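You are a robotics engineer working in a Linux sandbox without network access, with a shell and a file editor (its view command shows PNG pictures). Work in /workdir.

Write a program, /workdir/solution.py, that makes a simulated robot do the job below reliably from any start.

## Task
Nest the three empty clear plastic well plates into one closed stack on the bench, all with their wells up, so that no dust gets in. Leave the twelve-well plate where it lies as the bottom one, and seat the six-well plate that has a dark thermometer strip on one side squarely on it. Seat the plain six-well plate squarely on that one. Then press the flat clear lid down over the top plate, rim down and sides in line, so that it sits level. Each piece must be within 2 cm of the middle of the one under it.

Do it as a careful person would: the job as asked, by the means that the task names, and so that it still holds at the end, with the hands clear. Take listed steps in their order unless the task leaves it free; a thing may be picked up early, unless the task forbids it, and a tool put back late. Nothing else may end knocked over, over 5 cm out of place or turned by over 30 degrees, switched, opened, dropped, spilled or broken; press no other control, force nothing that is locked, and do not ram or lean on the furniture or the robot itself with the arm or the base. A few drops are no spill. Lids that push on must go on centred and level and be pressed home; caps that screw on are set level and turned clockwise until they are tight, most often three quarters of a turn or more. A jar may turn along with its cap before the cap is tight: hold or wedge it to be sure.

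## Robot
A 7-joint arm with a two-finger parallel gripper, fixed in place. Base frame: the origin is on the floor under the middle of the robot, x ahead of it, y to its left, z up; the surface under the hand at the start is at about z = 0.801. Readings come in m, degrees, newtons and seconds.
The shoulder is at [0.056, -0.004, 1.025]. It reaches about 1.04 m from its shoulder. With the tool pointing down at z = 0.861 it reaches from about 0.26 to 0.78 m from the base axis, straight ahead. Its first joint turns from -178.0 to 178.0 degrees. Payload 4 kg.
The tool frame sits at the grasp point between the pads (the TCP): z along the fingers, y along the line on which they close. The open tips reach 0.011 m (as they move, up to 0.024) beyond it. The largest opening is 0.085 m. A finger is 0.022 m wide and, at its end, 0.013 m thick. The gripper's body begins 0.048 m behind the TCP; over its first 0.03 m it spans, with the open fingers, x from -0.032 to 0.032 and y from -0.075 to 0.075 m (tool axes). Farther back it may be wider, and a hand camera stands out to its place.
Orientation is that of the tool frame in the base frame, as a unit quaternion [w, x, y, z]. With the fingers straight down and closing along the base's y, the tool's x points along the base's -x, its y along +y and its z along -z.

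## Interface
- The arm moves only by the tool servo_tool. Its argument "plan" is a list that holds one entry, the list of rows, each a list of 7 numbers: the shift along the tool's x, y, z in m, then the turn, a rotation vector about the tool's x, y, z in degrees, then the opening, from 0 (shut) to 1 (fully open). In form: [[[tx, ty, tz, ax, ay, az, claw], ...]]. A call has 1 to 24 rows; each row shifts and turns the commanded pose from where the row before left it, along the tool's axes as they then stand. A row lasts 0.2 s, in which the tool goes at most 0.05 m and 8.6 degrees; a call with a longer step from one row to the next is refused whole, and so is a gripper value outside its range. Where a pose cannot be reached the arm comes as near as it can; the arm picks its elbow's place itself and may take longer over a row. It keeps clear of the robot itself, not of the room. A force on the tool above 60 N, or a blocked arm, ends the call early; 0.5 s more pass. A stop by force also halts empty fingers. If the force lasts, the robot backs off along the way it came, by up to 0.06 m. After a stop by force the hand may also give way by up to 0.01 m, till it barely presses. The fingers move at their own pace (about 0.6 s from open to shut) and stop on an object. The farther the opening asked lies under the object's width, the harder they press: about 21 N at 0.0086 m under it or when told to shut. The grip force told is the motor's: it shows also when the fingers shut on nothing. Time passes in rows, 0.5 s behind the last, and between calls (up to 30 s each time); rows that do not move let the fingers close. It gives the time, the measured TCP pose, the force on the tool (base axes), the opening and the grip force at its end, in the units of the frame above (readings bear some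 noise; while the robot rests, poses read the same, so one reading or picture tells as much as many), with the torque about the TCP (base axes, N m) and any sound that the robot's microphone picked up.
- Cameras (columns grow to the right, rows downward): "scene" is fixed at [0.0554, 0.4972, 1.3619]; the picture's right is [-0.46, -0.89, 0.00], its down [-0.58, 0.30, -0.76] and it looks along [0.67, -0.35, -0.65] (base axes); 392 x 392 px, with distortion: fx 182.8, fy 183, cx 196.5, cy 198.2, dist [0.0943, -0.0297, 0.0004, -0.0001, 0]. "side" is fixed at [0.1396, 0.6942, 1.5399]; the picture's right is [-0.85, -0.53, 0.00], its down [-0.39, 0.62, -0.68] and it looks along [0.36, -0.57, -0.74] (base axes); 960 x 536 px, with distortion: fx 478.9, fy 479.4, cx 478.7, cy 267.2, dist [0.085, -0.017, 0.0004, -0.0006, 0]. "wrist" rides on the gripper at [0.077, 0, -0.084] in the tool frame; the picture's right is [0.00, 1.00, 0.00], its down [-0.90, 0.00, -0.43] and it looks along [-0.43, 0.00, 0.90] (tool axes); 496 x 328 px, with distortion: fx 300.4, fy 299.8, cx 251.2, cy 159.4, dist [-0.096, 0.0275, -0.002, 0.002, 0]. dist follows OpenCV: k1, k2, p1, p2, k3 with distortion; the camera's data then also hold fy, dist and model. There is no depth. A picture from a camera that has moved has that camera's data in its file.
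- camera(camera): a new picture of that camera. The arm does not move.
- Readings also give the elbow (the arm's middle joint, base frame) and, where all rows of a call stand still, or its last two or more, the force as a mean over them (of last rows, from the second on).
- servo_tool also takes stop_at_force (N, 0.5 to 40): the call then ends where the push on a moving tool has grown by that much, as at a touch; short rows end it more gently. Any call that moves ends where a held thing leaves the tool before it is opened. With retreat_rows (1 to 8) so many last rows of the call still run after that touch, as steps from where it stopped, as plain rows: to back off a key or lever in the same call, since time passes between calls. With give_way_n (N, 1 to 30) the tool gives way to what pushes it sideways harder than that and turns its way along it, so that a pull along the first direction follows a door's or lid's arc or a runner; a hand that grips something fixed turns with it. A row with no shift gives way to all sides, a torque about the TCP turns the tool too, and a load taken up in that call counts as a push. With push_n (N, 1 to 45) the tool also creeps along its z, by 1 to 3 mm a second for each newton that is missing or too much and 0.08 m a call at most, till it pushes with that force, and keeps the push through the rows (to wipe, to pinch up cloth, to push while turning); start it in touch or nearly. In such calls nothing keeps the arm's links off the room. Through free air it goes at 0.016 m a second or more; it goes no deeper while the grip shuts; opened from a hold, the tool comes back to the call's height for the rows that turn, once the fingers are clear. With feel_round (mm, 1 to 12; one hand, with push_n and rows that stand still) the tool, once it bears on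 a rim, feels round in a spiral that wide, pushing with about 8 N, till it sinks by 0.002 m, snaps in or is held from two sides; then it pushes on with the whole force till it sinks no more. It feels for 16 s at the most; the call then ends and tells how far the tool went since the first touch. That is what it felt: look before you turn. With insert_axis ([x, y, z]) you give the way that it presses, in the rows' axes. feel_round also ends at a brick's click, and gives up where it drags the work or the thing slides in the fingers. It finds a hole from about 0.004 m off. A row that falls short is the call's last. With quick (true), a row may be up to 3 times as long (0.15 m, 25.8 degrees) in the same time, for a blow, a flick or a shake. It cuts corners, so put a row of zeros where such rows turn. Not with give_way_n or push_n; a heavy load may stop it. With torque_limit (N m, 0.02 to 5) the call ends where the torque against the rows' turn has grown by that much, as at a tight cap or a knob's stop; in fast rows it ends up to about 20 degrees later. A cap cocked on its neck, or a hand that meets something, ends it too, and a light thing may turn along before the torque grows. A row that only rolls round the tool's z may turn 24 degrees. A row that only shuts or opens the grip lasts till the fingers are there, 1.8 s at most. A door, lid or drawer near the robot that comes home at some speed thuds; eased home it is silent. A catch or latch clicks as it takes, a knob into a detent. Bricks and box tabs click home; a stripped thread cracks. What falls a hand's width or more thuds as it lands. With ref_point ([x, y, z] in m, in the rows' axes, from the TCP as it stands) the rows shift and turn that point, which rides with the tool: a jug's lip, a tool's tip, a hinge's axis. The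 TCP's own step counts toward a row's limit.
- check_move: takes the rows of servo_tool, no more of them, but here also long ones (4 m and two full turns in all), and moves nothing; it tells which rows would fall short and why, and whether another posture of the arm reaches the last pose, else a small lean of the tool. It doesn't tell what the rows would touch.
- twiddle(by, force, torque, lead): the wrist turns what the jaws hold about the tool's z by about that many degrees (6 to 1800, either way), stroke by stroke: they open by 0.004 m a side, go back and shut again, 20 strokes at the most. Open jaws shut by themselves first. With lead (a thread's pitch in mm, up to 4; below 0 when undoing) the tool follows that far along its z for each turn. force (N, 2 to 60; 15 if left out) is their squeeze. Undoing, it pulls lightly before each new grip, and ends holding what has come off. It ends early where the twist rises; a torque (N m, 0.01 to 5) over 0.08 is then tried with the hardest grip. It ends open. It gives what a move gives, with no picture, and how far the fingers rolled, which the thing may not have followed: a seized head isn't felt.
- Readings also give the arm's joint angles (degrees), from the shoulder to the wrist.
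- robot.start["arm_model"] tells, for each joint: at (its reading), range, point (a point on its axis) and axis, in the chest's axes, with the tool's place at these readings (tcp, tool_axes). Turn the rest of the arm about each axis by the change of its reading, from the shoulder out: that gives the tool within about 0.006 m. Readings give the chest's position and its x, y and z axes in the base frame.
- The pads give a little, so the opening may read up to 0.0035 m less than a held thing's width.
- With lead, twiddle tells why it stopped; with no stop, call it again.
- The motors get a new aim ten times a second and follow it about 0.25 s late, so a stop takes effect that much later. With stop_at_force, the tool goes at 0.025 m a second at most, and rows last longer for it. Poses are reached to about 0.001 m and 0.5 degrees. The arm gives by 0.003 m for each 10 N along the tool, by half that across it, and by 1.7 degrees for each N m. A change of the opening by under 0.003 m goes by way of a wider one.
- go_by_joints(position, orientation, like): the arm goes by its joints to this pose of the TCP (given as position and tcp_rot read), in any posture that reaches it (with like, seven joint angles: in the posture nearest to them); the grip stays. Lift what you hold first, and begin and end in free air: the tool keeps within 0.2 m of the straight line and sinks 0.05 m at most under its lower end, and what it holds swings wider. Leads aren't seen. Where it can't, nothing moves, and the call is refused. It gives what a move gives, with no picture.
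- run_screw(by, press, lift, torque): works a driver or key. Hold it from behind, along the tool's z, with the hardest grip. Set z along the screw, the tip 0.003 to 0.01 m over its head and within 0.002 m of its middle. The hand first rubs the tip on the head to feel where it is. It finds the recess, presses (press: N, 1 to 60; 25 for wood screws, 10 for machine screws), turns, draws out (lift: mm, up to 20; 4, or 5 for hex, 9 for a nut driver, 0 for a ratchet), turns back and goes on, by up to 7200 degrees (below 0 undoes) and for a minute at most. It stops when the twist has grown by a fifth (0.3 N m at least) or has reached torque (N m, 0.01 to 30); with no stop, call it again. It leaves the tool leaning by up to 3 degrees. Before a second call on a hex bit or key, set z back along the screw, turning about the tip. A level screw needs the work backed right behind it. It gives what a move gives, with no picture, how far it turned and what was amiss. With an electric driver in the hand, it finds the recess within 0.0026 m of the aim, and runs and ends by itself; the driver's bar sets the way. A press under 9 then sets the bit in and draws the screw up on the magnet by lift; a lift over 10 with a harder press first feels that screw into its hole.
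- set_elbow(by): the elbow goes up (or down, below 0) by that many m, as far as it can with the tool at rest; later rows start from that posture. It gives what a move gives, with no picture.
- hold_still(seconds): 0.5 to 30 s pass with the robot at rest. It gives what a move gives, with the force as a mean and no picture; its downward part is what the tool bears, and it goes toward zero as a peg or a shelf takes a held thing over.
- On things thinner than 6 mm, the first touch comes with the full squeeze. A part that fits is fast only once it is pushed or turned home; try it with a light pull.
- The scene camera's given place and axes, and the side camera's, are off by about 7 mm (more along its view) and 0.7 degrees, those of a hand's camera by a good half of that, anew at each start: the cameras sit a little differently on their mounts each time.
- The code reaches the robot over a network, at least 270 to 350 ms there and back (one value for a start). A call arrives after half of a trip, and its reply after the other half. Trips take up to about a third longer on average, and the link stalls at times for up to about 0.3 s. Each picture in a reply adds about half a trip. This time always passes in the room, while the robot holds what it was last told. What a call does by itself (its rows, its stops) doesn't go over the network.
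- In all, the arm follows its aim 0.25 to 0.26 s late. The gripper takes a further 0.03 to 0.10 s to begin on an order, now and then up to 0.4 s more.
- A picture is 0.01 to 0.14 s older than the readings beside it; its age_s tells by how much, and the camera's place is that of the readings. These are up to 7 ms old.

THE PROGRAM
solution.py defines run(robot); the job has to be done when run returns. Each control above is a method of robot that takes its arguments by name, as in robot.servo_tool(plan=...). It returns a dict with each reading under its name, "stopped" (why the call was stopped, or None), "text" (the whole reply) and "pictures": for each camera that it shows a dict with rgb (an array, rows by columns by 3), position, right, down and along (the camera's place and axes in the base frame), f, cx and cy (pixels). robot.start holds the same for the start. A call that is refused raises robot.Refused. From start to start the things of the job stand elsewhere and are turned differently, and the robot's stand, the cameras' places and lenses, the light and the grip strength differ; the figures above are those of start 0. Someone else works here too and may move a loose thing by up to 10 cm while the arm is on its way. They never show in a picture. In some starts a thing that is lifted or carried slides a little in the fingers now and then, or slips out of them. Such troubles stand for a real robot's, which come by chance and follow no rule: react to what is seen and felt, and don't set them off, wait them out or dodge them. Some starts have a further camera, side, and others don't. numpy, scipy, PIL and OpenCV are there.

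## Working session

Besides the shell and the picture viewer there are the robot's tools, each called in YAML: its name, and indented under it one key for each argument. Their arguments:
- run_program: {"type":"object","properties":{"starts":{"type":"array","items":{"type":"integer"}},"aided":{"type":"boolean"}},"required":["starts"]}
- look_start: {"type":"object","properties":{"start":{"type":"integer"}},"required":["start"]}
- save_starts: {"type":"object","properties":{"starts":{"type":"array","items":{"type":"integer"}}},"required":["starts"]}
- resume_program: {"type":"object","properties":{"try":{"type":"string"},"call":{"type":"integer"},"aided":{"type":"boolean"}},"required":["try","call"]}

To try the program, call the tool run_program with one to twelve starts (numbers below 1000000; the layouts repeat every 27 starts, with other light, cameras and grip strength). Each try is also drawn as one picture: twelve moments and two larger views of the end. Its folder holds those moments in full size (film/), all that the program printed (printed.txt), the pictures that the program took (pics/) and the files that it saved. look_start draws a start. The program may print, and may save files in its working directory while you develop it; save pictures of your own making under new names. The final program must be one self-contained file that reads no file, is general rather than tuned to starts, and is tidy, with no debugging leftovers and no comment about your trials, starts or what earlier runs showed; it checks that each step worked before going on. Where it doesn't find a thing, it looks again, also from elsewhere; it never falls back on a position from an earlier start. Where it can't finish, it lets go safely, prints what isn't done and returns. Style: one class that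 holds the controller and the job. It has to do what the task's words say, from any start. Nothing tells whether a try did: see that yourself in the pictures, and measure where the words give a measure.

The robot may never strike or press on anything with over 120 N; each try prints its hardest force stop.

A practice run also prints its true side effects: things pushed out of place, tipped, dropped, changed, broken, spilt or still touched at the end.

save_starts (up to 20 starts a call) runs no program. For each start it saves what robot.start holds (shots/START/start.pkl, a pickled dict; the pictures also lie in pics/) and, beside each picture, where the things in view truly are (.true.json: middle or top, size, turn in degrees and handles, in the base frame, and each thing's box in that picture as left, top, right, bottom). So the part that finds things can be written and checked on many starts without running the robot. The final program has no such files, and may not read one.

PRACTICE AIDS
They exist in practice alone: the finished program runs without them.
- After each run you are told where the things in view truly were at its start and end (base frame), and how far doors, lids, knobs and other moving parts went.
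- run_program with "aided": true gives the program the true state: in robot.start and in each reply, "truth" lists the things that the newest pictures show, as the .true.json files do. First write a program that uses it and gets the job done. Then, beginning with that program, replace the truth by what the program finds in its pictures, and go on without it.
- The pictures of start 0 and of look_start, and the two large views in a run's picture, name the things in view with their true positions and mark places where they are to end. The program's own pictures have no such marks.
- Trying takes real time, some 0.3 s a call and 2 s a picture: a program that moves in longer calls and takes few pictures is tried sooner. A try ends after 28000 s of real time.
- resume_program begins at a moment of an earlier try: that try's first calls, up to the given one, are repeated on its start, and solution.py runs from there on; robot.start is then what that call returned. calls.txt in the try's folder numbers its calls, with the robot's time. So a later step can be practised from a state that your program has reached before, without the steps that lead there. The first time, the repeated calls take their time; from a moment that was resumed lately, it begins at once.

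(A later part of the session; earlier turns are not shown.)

View /workdir/v/a.png

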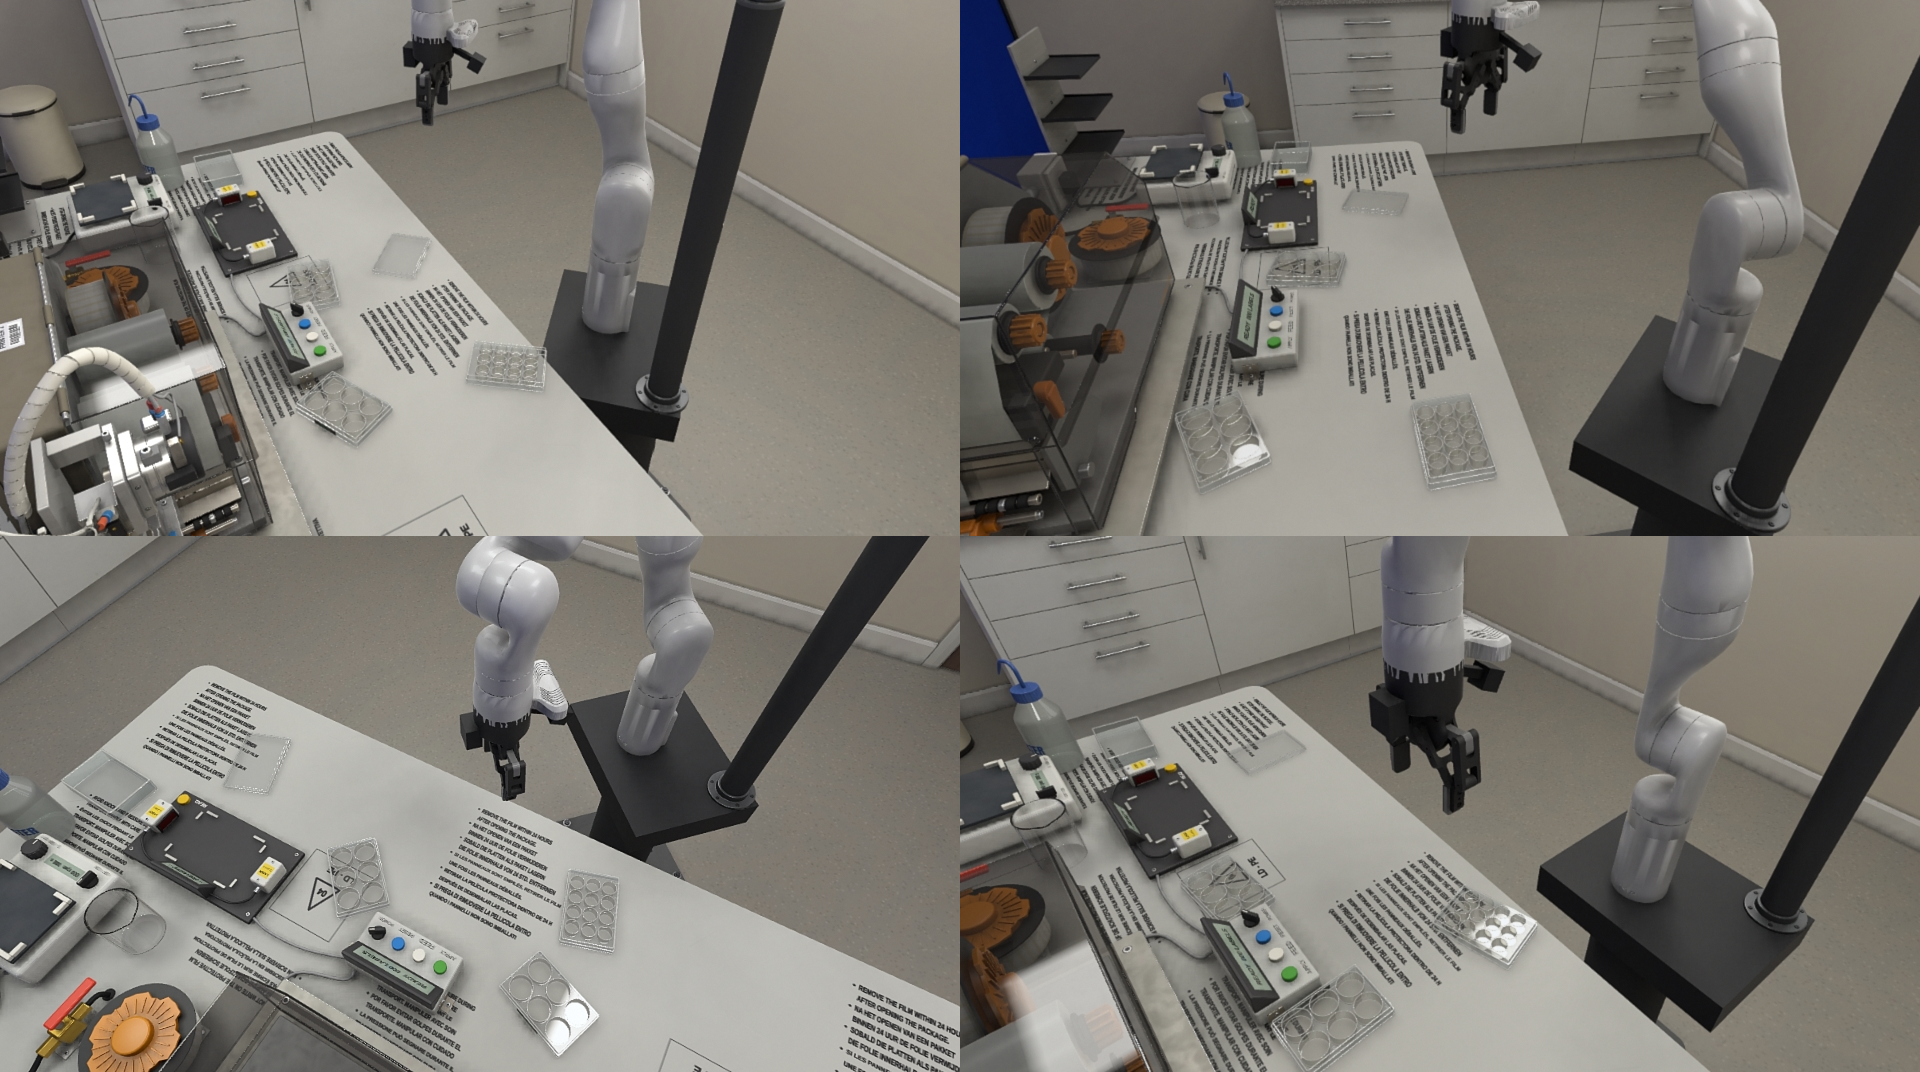

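View /workdir/v/b.png

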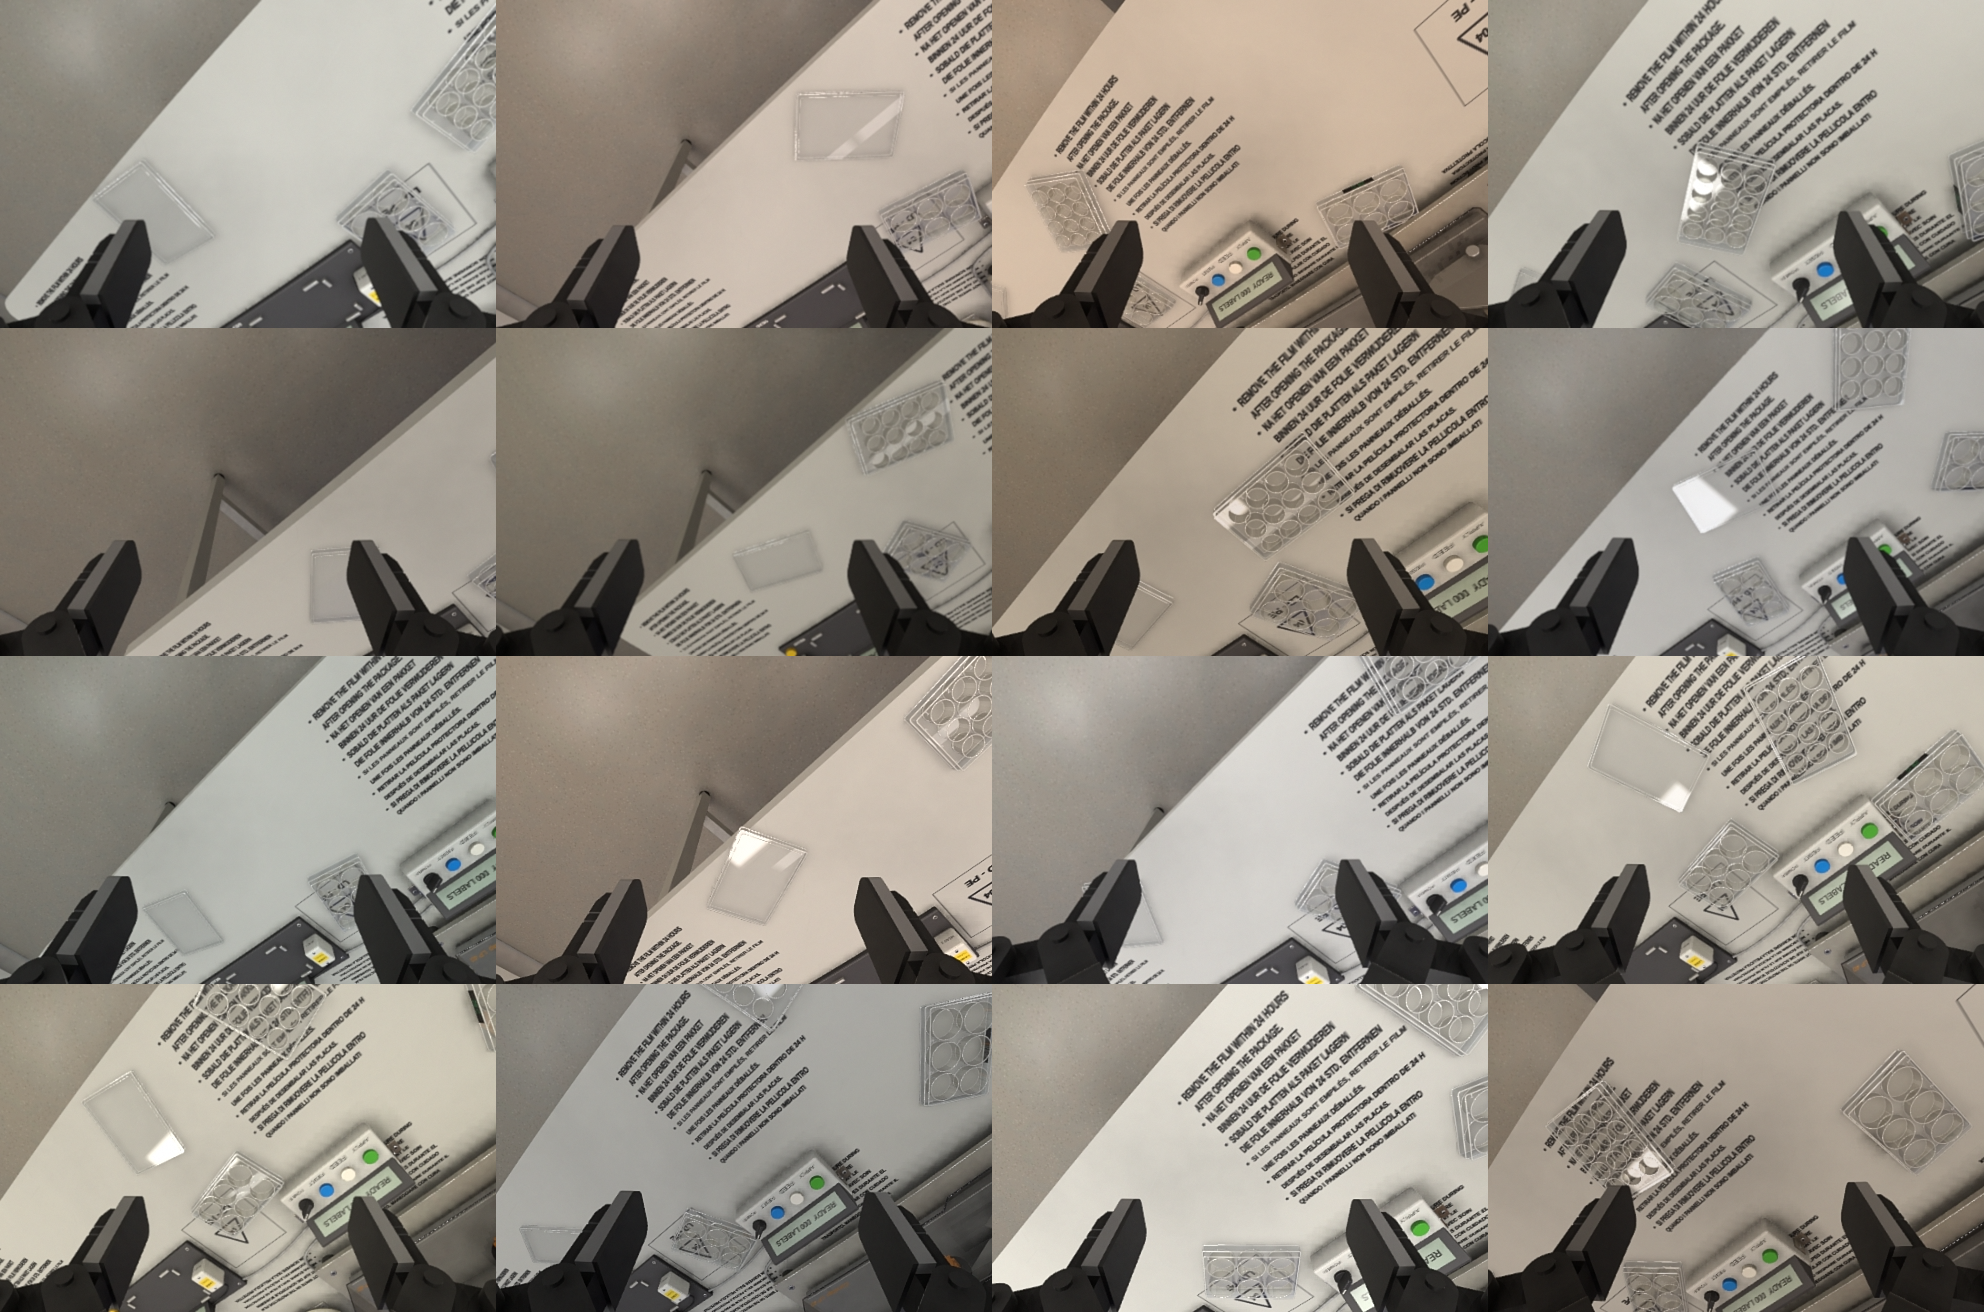

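```bash
cd /workdir; mkdir -p dev; cat > dev/base.py <<'EOF'
import numpy as np, cv2, pickle, time
from scipy.spatial.transform import Rotation as Rot

def q2R(q): return Rot.from_quat([q[1],q[2],q[3],q[0]]).as_matrix()
def R2q(R):
    x,y,z,w=Rot.from_matrix(R).as_quat(); return [float(w),float(x),float(y),float(z)]
def Rz(d): return Rot.from_euler('z',d,degrees=True).as_matrix()
def Ry(d): return Rot.from_euler('y',d,degrees=True).as_matrix()
def Rx(d): return Rot.from_euler('x',d,degrees=True).as_matrix()
DOWN=np.diag([-1.,1,-1])
def down(yaw,pitch=0): return Rz(yaw)@DOWN@Ry(pitch)
NAMES={'six-well plate with thermometer strip':'T','twelve-well plate':'12','six-well plate':'6','well plate lid':'L'}

class Arm:
    def __init__(s,robot):
        s.r=robot; s.last=robot.start; s.claw=1.0; s.sync(); s.truth={}; s.note(robot.start); s.n=0
    def note(s,r):
        s.last=r
        t=r.get('truth')
        if t:
            if isinstance(t,dict): t=t.get('things',[])
            for x in t:
                if x['name'] in NAMES: s.truth[NAMES[x['name']]]=x
    def sync(s):
        s.p=np.array(s.last['position']); s.R=q2R(s.last['tcp_rot'])
    def move(s,p,R=None,claw=None,step=0.045,ang=8,hold=0,**kw):
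        p=np.array(p,float); R=s.R if R is None else R
        if claw is not None: s.claw=claw
        rv=Rot.from_matrix(s.R.T@R).as_rotvec(degrees=True)
        n=int(max(1,np.ceil(np.linalg.norm(p-s.p)/step),np.ceil(np.linalg.norm(rv)/ang)))
        d=(p-s.p)/n; dR=Rot.from_rotvec(rv/n,degrees=True).as_matrix(); Rc=s.R.copy(); rows=[]
        for i in range(n):
            rows.append([*map(float,Rc.T@d),*map(float,rv/n),float(s.claw)]); Rc=Rc@dR
        rows+=[[0,0,0,0,0,0,float(s.claw)]]*hold
        for i in range(0,len(rows),24):
            r=s.r.servo_tool(plan=[rows[i:i+24]],**kw); s.note(r)
            if r['stopped']: print('stopped',r['stopped']); s.sync(); return r
        s.p,s.R=p,R
        return r
    def grip(s,c,n=3):
        s.claw=c; r=s.r.servo_tool(plan=[[[0,0,0,0,0,0,float(c)]]*n]); s.note(r); return r
    def pic(s,cam='wrist',name=None):
        r=s.r.camera(camera=cam); s.note(r); return r['pictures'][cam]
    def show(s,tag=''):
        r=s.last; print(tag,'t',r['time'],'p',r['position'],'F',r['wrist_force'],'M',r['moment'],'w',r['gripper_width'],'g',r['gripper_force'],'J',r['joint angles'],r['stopped'] or '', r.get('sound',''))
CAMP=np.array([0.077,0,-0.084]); CAMA=np.array([-0.43,0,0.903])
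def view_pose(c,dist,yaw,pitch):
    R=down(yaw,pitch); cam=np.array(c)-R@CAMA*dist
    return cam-R@CAMP,R
EOF
cat > dev/e1.py <<'EOF'
def run(robot):
    a=Arm(robot); print(robot.start['truth'])
    for k in ['12','6','L','T']:
        t=a.truth[k]; c=np.array(t['centre']); az=np.degrees(np.arctan2(c[1],c[0]))
        yaw=(t['yaw']-az+45)%90-45+az
        for dist,y,pitch in [(0.25,yaw,25),(0.17,yaw,25),(0.16,yaw,0),(0.18,yaw,-25)]:
            p,R=view_pose(c,dist,y,pitch)
            if dist==0.25: a.move([a.p[0],a.p[1],1.0])
            r=a.move(p,R); a.show(k); print(a.p)
            if k=='12' and dist==0.25: print(r['text'],r.keys(),r['pictures'].keys())
            a.pic()
EOF
cat dev/base.py dev/e1.py > solution.py
```

```text
(no output)
```

run_program:
  starts: [12]
  aided: true

```text
start 12: the program ran to its end; ended at 46 s after 36 calls; force stops 0; side effects: none; picture: runs/003_start12/film.png
truly, at the start (base frame, m): six-well plate with thermometer strip middle [0.295, 0.455, 0.81], turned 36.0 degrees; twelve-well plate middle [0.319, 0.161, 0.81], turned -119.0 degrees; six-well plate middle [0.589, 0.13, 0.81], turned -35.0 degrees; well plate lid middle [0.476, -0.008, 0.805], turned 28.0 degrees; feed button middle [0.533, 0.284, 0.834], slid to -0.0 (shut 0.0, open 0.004); reset button middle [0.56, 0.258, 0.834], slid to -0.0 (shut 0.0, open 0.004); apply button middle [0.507, 0.311, 0.834], slid to -0.0 (shut 0.0, open 0.004); labeller power switch middle [0.586, 0.231, 0.839], turned to 60.0 degrees (shut 0.0, open 60.0); printer cover middle [0.608, 0.485, 1.012], turned to -0.0 degrees (shut 0.0, open 165.0)
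truly, at the end (base frame, m): six-well plate with thermometer strip middle [0.295, 0.455, 0.81], turned 36.0 degrees; twelve-well plate middle [0.319, 0.161, 0.81], turned -119.0 degrees; six-well plate middle [0.589, 0.13, 0.81], turned -35.0 degrees; well plate lid middle [0.476, -0.008, 0.805], turned 28.0 degrees; print head lever middle [0.465, 0.595, 0.994], turned to -0.0 degrees (shut 0.0, open 85.0); apply button middle [0.507, 0.311, 0.834], slid to -0.0 (shut 0.0, open 0.004); feed button middle [0.533, 0.284, 0.834], slid to -0.0 (shut 0.0, open 0.004); wing screw middle [0.458, 0.697, 0.84], turned to 0.0 degrees (shut 0.0, open 180.0); pinch roller lever middle [0.491, 0.695, 0.886], turned to 0.0 degrees (shut 0.0, open 50.0); print head middle [0.525, 0.643, 0.961], slid to -0.0 (shut 0.0, open 0.01); reset button middle [0.56, 0.258, 0.834], slid to -0.0 (shut 0.0, open 0.004); ribbon take-up knob middle [0.538, 0.626, 1.053], turned to 0.0 degrees (shut 0.0, open 360.0); printer cover middle [0.608, 0.485, 1.012], turned to -0.0 degrees (shut 0.0, open 165.0); labeller power switch middle [0.586, 0.231, 0.839], turned to 60.0 degrees (shut 0.0, open 60.0); liner rewind knob middle [0.639, 0.528, 0.916], turned to 0.0 degrees (shut 0.0, open 360.0); ribbon supply knob middle [0.605, 0.562, 1.054], turned to 0.0 degrees (shut 0.0, open 360.0)
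truly, parts that move: feed button slides from 0 (shut) to 4 (open) mm: -0 at the start, -0 to -0 on the way, -0 at the end; reset button slides from 0 (shut) to 4 (open) mm: -0 at the start, -0 to -0 on the way, -0 at the end; apply button slides from 0 (shut) to 4 (open) mm: -0 at the start, -0 to -0 on the way, -0 at the end; labeller power switch turns from 0 (shut) to 60 (open) degrees: 60 at the start, 60 to 60 on the way, 60 at the end; printer cover turns from 0 (shut) to 165 (open) degrees: -0 at the start, -0 to -0 on the way, -0 at the end; print head lever turns from 0 (shut) to 85 (open) degrees: -0 at the start, -0 to -0 on the way, -0 at the end; liner rewind knob turns from 0 (shut) to 360 (open) degrees: 0 at the start, 0 to 0 on the way, 0 at the end; ribbon supply knob turns from 0 (shut) to 360 (open) degrees: 0 at the start, 0 to 0 on the way, 0 at the end
.18978443 0.87134924]
12 t 8.0 p [0.3235, 0.1681, 0.87] F [-0.2, -0.4, -0.3] M [0.04, -0.07, -0.01] w 0.085 g 0.0 J [-16.5, 35.5, -70.1, 124.1, 44.3, 52.0, 160.4]  
[0.32297544 0.16817188 0.87048   ]
12 t 10.2 p [0.3055, 0.1334, 0.8792] F [-0.6, -0.2, 0.3] M [0.01, -0.01, 0.01] w 0.085 g 0.1 J [-55.1, 34.1, -88.0, 145.1, 62.0, 23.8, 158.9]  
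[0.30273223 0.13165217 0.88101237]
6 t 14.9 p [0.5464, 0.1562, 0.9544] F [0.7, -0.1, -1.1] M [-0.04, -0.01, -0.04] w 0.085 g 0.0 J [-4.2, 68.2, -91.0, 62.5, 69.2, 117.2, 175.4]  
[0.60750573 0.15642892 0.95135899]
6 t 16.7 p [0.5531, 0.167, 0.8771] F [0.3, -0.7, -0.8] M [0.02, -0.01, 0.0] w 0.085 g 0.5 J [-3.8, 71.7, -82.7, 66.4, 68.5, 107.4, 174.4]  
[0.60787686 0.15695895 0.87134924]
6 t 18.8 p [0.5416, 0.1476, 0.8735] F [-0.3, -0.7, 0.2] M [0.01, -0.03, -0.03] w 0.085 g 0.1 J [-26.3, 71.6, -93.6, 95.3, 73.2, 83.4, 166.6]  
[0.59370333 0.13671705 0.87048   ]
6 t 21.0 p [0.5174, 0.1121, 0.8776] F [-0.3, 0.1, 0.4] M [0.04, 0.0, -0.02] w 0.085 g 0.0 J [-49.5, 81.6, -102.4, 118.1, 85.2, 64.3, 164.4]  
[0.56975366 0.10251338 0.88101237]
L t 25.6 p [0.4493, 0.0086, 0.924] F [0.0, -0.8, 0.1] M [0.02, 0.0, -0.02] w 0.085 g 0.0 J [-34.6, 62.9, -87.8, 89.7, 51.8, 102.5, 154.9]  
[0.5044872  0.00714691 0.94635899]
L t 27.6 p [0.4547, 0.0183, 0.8459] F [0.1, 0.5, 0.4] M [-0.02, 0.01, 0.01] w 0.085 g 0.0 J [-32.6, 69.8, -83.1, 93.6, 58.1, 95.9, 152.0]  
[0.50505851 0.00745068 0.86634924]
L t 29.9 p [0.4354, 0.0068, 0.8409] F [-0.2, -0.6, -0.7] M [-0.01, 0.02, 0.01] w 0.085 g 0.1 J [-52.7, 68.7, -93.2, 119.5, 71.2, 74.1, 143.1]  
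[ 0.48324017 -0.00415033  0.86548   ]
L t 32.1 p [0.3989, -0.0139, 0.8459] F [0.1, 0.4, -0.6] M [0.0, 0.01, 0.01] w 0.085 g 0.0 J [-76.5, 78.0, -100.7, 143.0, 93.4, 59.5, 135.2]  
[ 0.44637273 -0.0237531   0.87601237]
T t 38.2 p [0.2566, 0.4647, 0.9744] F [0.0, 0.3, 0.5] M [0.04, -0.01, 0.01] w 0.085 g 0.1 J [36.2, 54.6, -65.3, 61.8, 32.5, 96.7, 127.9]  
[0.32110192 0.47396416 0.95135899]
T t 40.7 p [0.2596, 0.4775, 0.8959] F [-0.3, 0.0, 0.9] M [-0.01, 0.06, -0.02] w 0.085 g 0.1 J [36.8, 60.2, -62.3, 66.0, 35.6, 88.2, 127.7]  
[0.32162539 0.47434448 0.87134924]
T t 43.0 p [0.242, 0.4631, 0.8915] F [-0.4, -0.2, -0.2] M [-0.01, -0.12, 0.0] w 0.085 g 0.1 J [33.5, 44.3, -60.9, 97.8, 50.5, 58.9, 106.3]  
[0.30163394 0.45981984 0.87048   ]
T t 45.3 p [0.2083, 0.4373, 0.8959] F [-0.1, 0.6, 0.2] M [-0.02, 0.0, 0.01] w 0.085 g 0.1 J [57.5, 26.2, -37.3, 124.3, 80.6, 39.4, 59.3]  
[0.26785347 0.43527689 0.88101237]
```

```bash
cd /workdir/runs/003_start12; ls . pics film | head -90; cut -c1-600 printed.txt | sed -n 2,32p; cut -c1-300 calls.txt | head -20
```

```text
.:
calls.txt
film
film.png
pics
printed.txt
solution.py

film:
00_0s.png
01_6s.png
02_6s.png
03_12s.png
04_19s.png
05_26s.png
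06_26s.png
07_32s.png
08_38s.png
09_44s.png
10_44s.png
11_46s.png

pics:
000_scene.json
000_scene.png
000_side.json
000_side.png
000_wrist.json
000_wrist.png
003_wrist.json
003_wrist.png
006_wrist.json
006_wrist.png
008_wrist.json
008_wrist.png
010_wrist.json
010_wrist.png
014_wrist.json
014_wrist.png
016_wrist.json
016_wrist.png
019_wrist.json
019_wrist.png
021_wrist.json
021_wrist.png
025_wrist.json
025_wrist.png
027_wrist.json
027_wrist.png
029_wrist.json
029_wrist.png
032_wrist.json
032_wrist.png
036_wrist.json
036_wrist.png
038_wrist.json
038_wrist.png
040_wrist.json
040_wrist.png
043_wrist.json
043_wrist.png
12 t 4.1 p [0.3355, 0.1888, 0.9521] F [0.2, -0.2, 0.2] M [0.0, -0.04, -0.02] w 0.085 g 0.1 J [6.5, 39.9, -58.8, 94.3, 31.1, 91.6, 167.7]  
[0.33464178 0.18921851 0.95135899]
time: 4.1
position: [0.3355, 0.1888, 0.9521]
tcp_rot: [-0.186, -0.496, 0.841, -0.11]
wrist_force: [0.2, -0.2, 0.2]
moment: [0.0, -0.04, -0.02]
gripper_width: 0.085
gripper_force: 0.1
joint angles: [6.5, 39.9, -58.8, 94.3, 31.1, 91.6, 167.7]
elbow: [0.3285, 0.0223, 1.3491]
joints allow a turn about the tool's z of: [360.0, -30.0]
chest position: [-0.0, -0.0001, 1.0247]
chest axes: [[1.0, 0.0, 0.0], [0.0, 1.0, 0.0], [0.0, 0.0, 1.0]] dict_keys(['stopped', 'text', 'time', 'position', 'tcp_rot', 'wrist_force', 'moment', 'gripper_width', 'gripper_force', 'joint angles', 'elbow', "joints allow a turn about the tool's z of", 'chest position', 'chest axes', 'truth', 'pictures']) dict_keys([])
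12 t 5.8 p [0.335, 0.1896, 0.8707] F [-1.4, -0.2, 0.5] M [0.01, -0.03, 0.02] w 0.085 g 0.1 J [7.7, 48.7, -57.8, 100.1, 38.4, 83.1, 160.7]  
[0.33495547 0.18978443 0.87134924]
12 t 8.0 p [0.3235, 0.1681, 0.87] F [-0.2, -0.4, -0.3] M [0.04, -0.07, -0.01] w 0.085 g 0.0 J [-16.5, 35.5, -70.1, 124.1, 44.3, 52.0, 160.4]  
[0.32297544 0.16817188 0.87048   ]
12 t 10.2 p [0.3055, 0.1334, 0.8792] F [-0.6, -0.2, 0.3] M [0.01, -0.01, 0.01] w 0.085 g 0.1 J [-55.1, 34.1, -88.0, 145.1, 62.0, 23.8, 158.9]  
[0.30273223 0.13165217 0.88101237]
6 t 14.9 p [0.5464, 0.1562, 0.9544] F [0.7, -0.1, -1.1] M [-0.04, -0.01, -0.04] w 0.085 g 0.0 J [-4.2, 68.2, -91.0, 62.5, 69.2, 117.2, 175.4]  
[0.60750573 0.15642892 0.95135899]
6 t 16.7 p [0.5531, 0.167, 0.8771] F [0.3, -0.7, -0.8] M [0.02, -0.01, 0.0] w 0.085 g 0.5 J [-3.8, 71.7, -82.7, 66.4, 68.5, 107.4, 174.4]  
[0.60787686 0.15695895 0.87134924]
6 t 18.8 p [0.5416, 0.1476, 0.8735] F [-0.3, -0.7, 0.2] M [0.01, -0.03, -0.03] w 0.085 g 0.1 J [-26.3, 71.6, -93.6, 95.3, 73.2, 83.4, 166.6]  
[0.59370333 0.13671705 0.87048   ]
6 t 21.0 p [0.5174, 0.1121, 0.8776] F [-0.3, 0.1, 0.4] M [0.04, 0.0, -0.02] w 0.085 g 0.0 J [-49.5, 81.6, -102.4, 118.1, 85.2, 64.3, 164.4]  
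[0.56975366 0.10251338 0.88101237]
L t 25.6 p [0.4493, 0.0086, 0.924] F [0.0, -0.8, 0.1] M [0.02, 0.0, -0.02] w 0.085 g 0.0 J [-34.6, 62.9, -87.8, 89.7, 51.8, 102.5, 154.9]  
[0.5044872  0.00714691 0.94635899]
L t 27.6 p [0.4547, 0.0183, 0.8459] F [0.1, 0.5, 0.4] M [-0.02, 0.01, 0.01] w 0.085 g 0.0 J [-32.6, 69.8, -83.1, 93.6, 58.1, 95.9, 152.0]  
1 1.4 s servo_tool
2 4.1 s servo_tool
3 4.4 s camera
4 5.8 s servo_tool
5 6.2 s camera
6 8.0 s servo_tool
7 8.4 s camera
8 10.2 s servo_tool
9 10.6 s camera
10 12.3 s servo_tool
11 14.9 s servo_tool
12 15.2 s camera
13 16.7 s servo_tool
14 17.0 s camera
15 18.8 s servo_tool
16 19.2 s camera
17 21.0 s servo_tool
18 21.4 s camera
19 23.0 s servo_tool
20 25.6 s servo_tool
```

```bash
cd /workdir; cat > dev/mont.py <<'EOF'
import sys,cv2,numpy as np,glob
# mont.py out cols scale files...
out,cols,sc=sys.argv[1],int(sys.argv[2]),float(sys.argv[3]); fs=sys.argv[4:]
ims=[]
for f in fs:
    im=cv2.imread(f); im=cv2.resize(im,None,fx=sc,fy=sc,interpolation=cv2.INTER_CUBIC if sc>1 else cv2.INTER_AREA)
    cv2.putText(im,'/'.join(f.split('/')[-3:])[-34:],(3,14),0,0.45,(0,0,255),1); ims.append(im)
h=max(i.shape[0] for i in ims); w=max(i.shape[1] for i in ims)
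rows=(len(ims)+cols-1)//cols; M=np.zeros((rows*h,cols*w,3),np.uint8)
for k,im in enumerate(ims): M[k//cols*h:k//cols*h+im.shape[0],k%cols*w:k%cols*w+im.shape[1]]=im
cv2.imwrite(out,M)
EOF
P=runs/003_start12/pics; python3 dev/mont.py v/a.png 2 2 $P/003_wrist.png $P/006_wrist.png $P/008_wrist.png $P/010_wrist.png;  python3 dev/mont.py v/b.png 2 2 $P/025_wrist.png $P/027_wrist.png $P/029_wrist.png $P/032_wrist.png; python3 dev/mont.py v/c.png 2 2 $P/038_wrist.png $P/040_wrist.png $P/043_wrist.png $P/019_wrist.png
```

```text
(no output)
```

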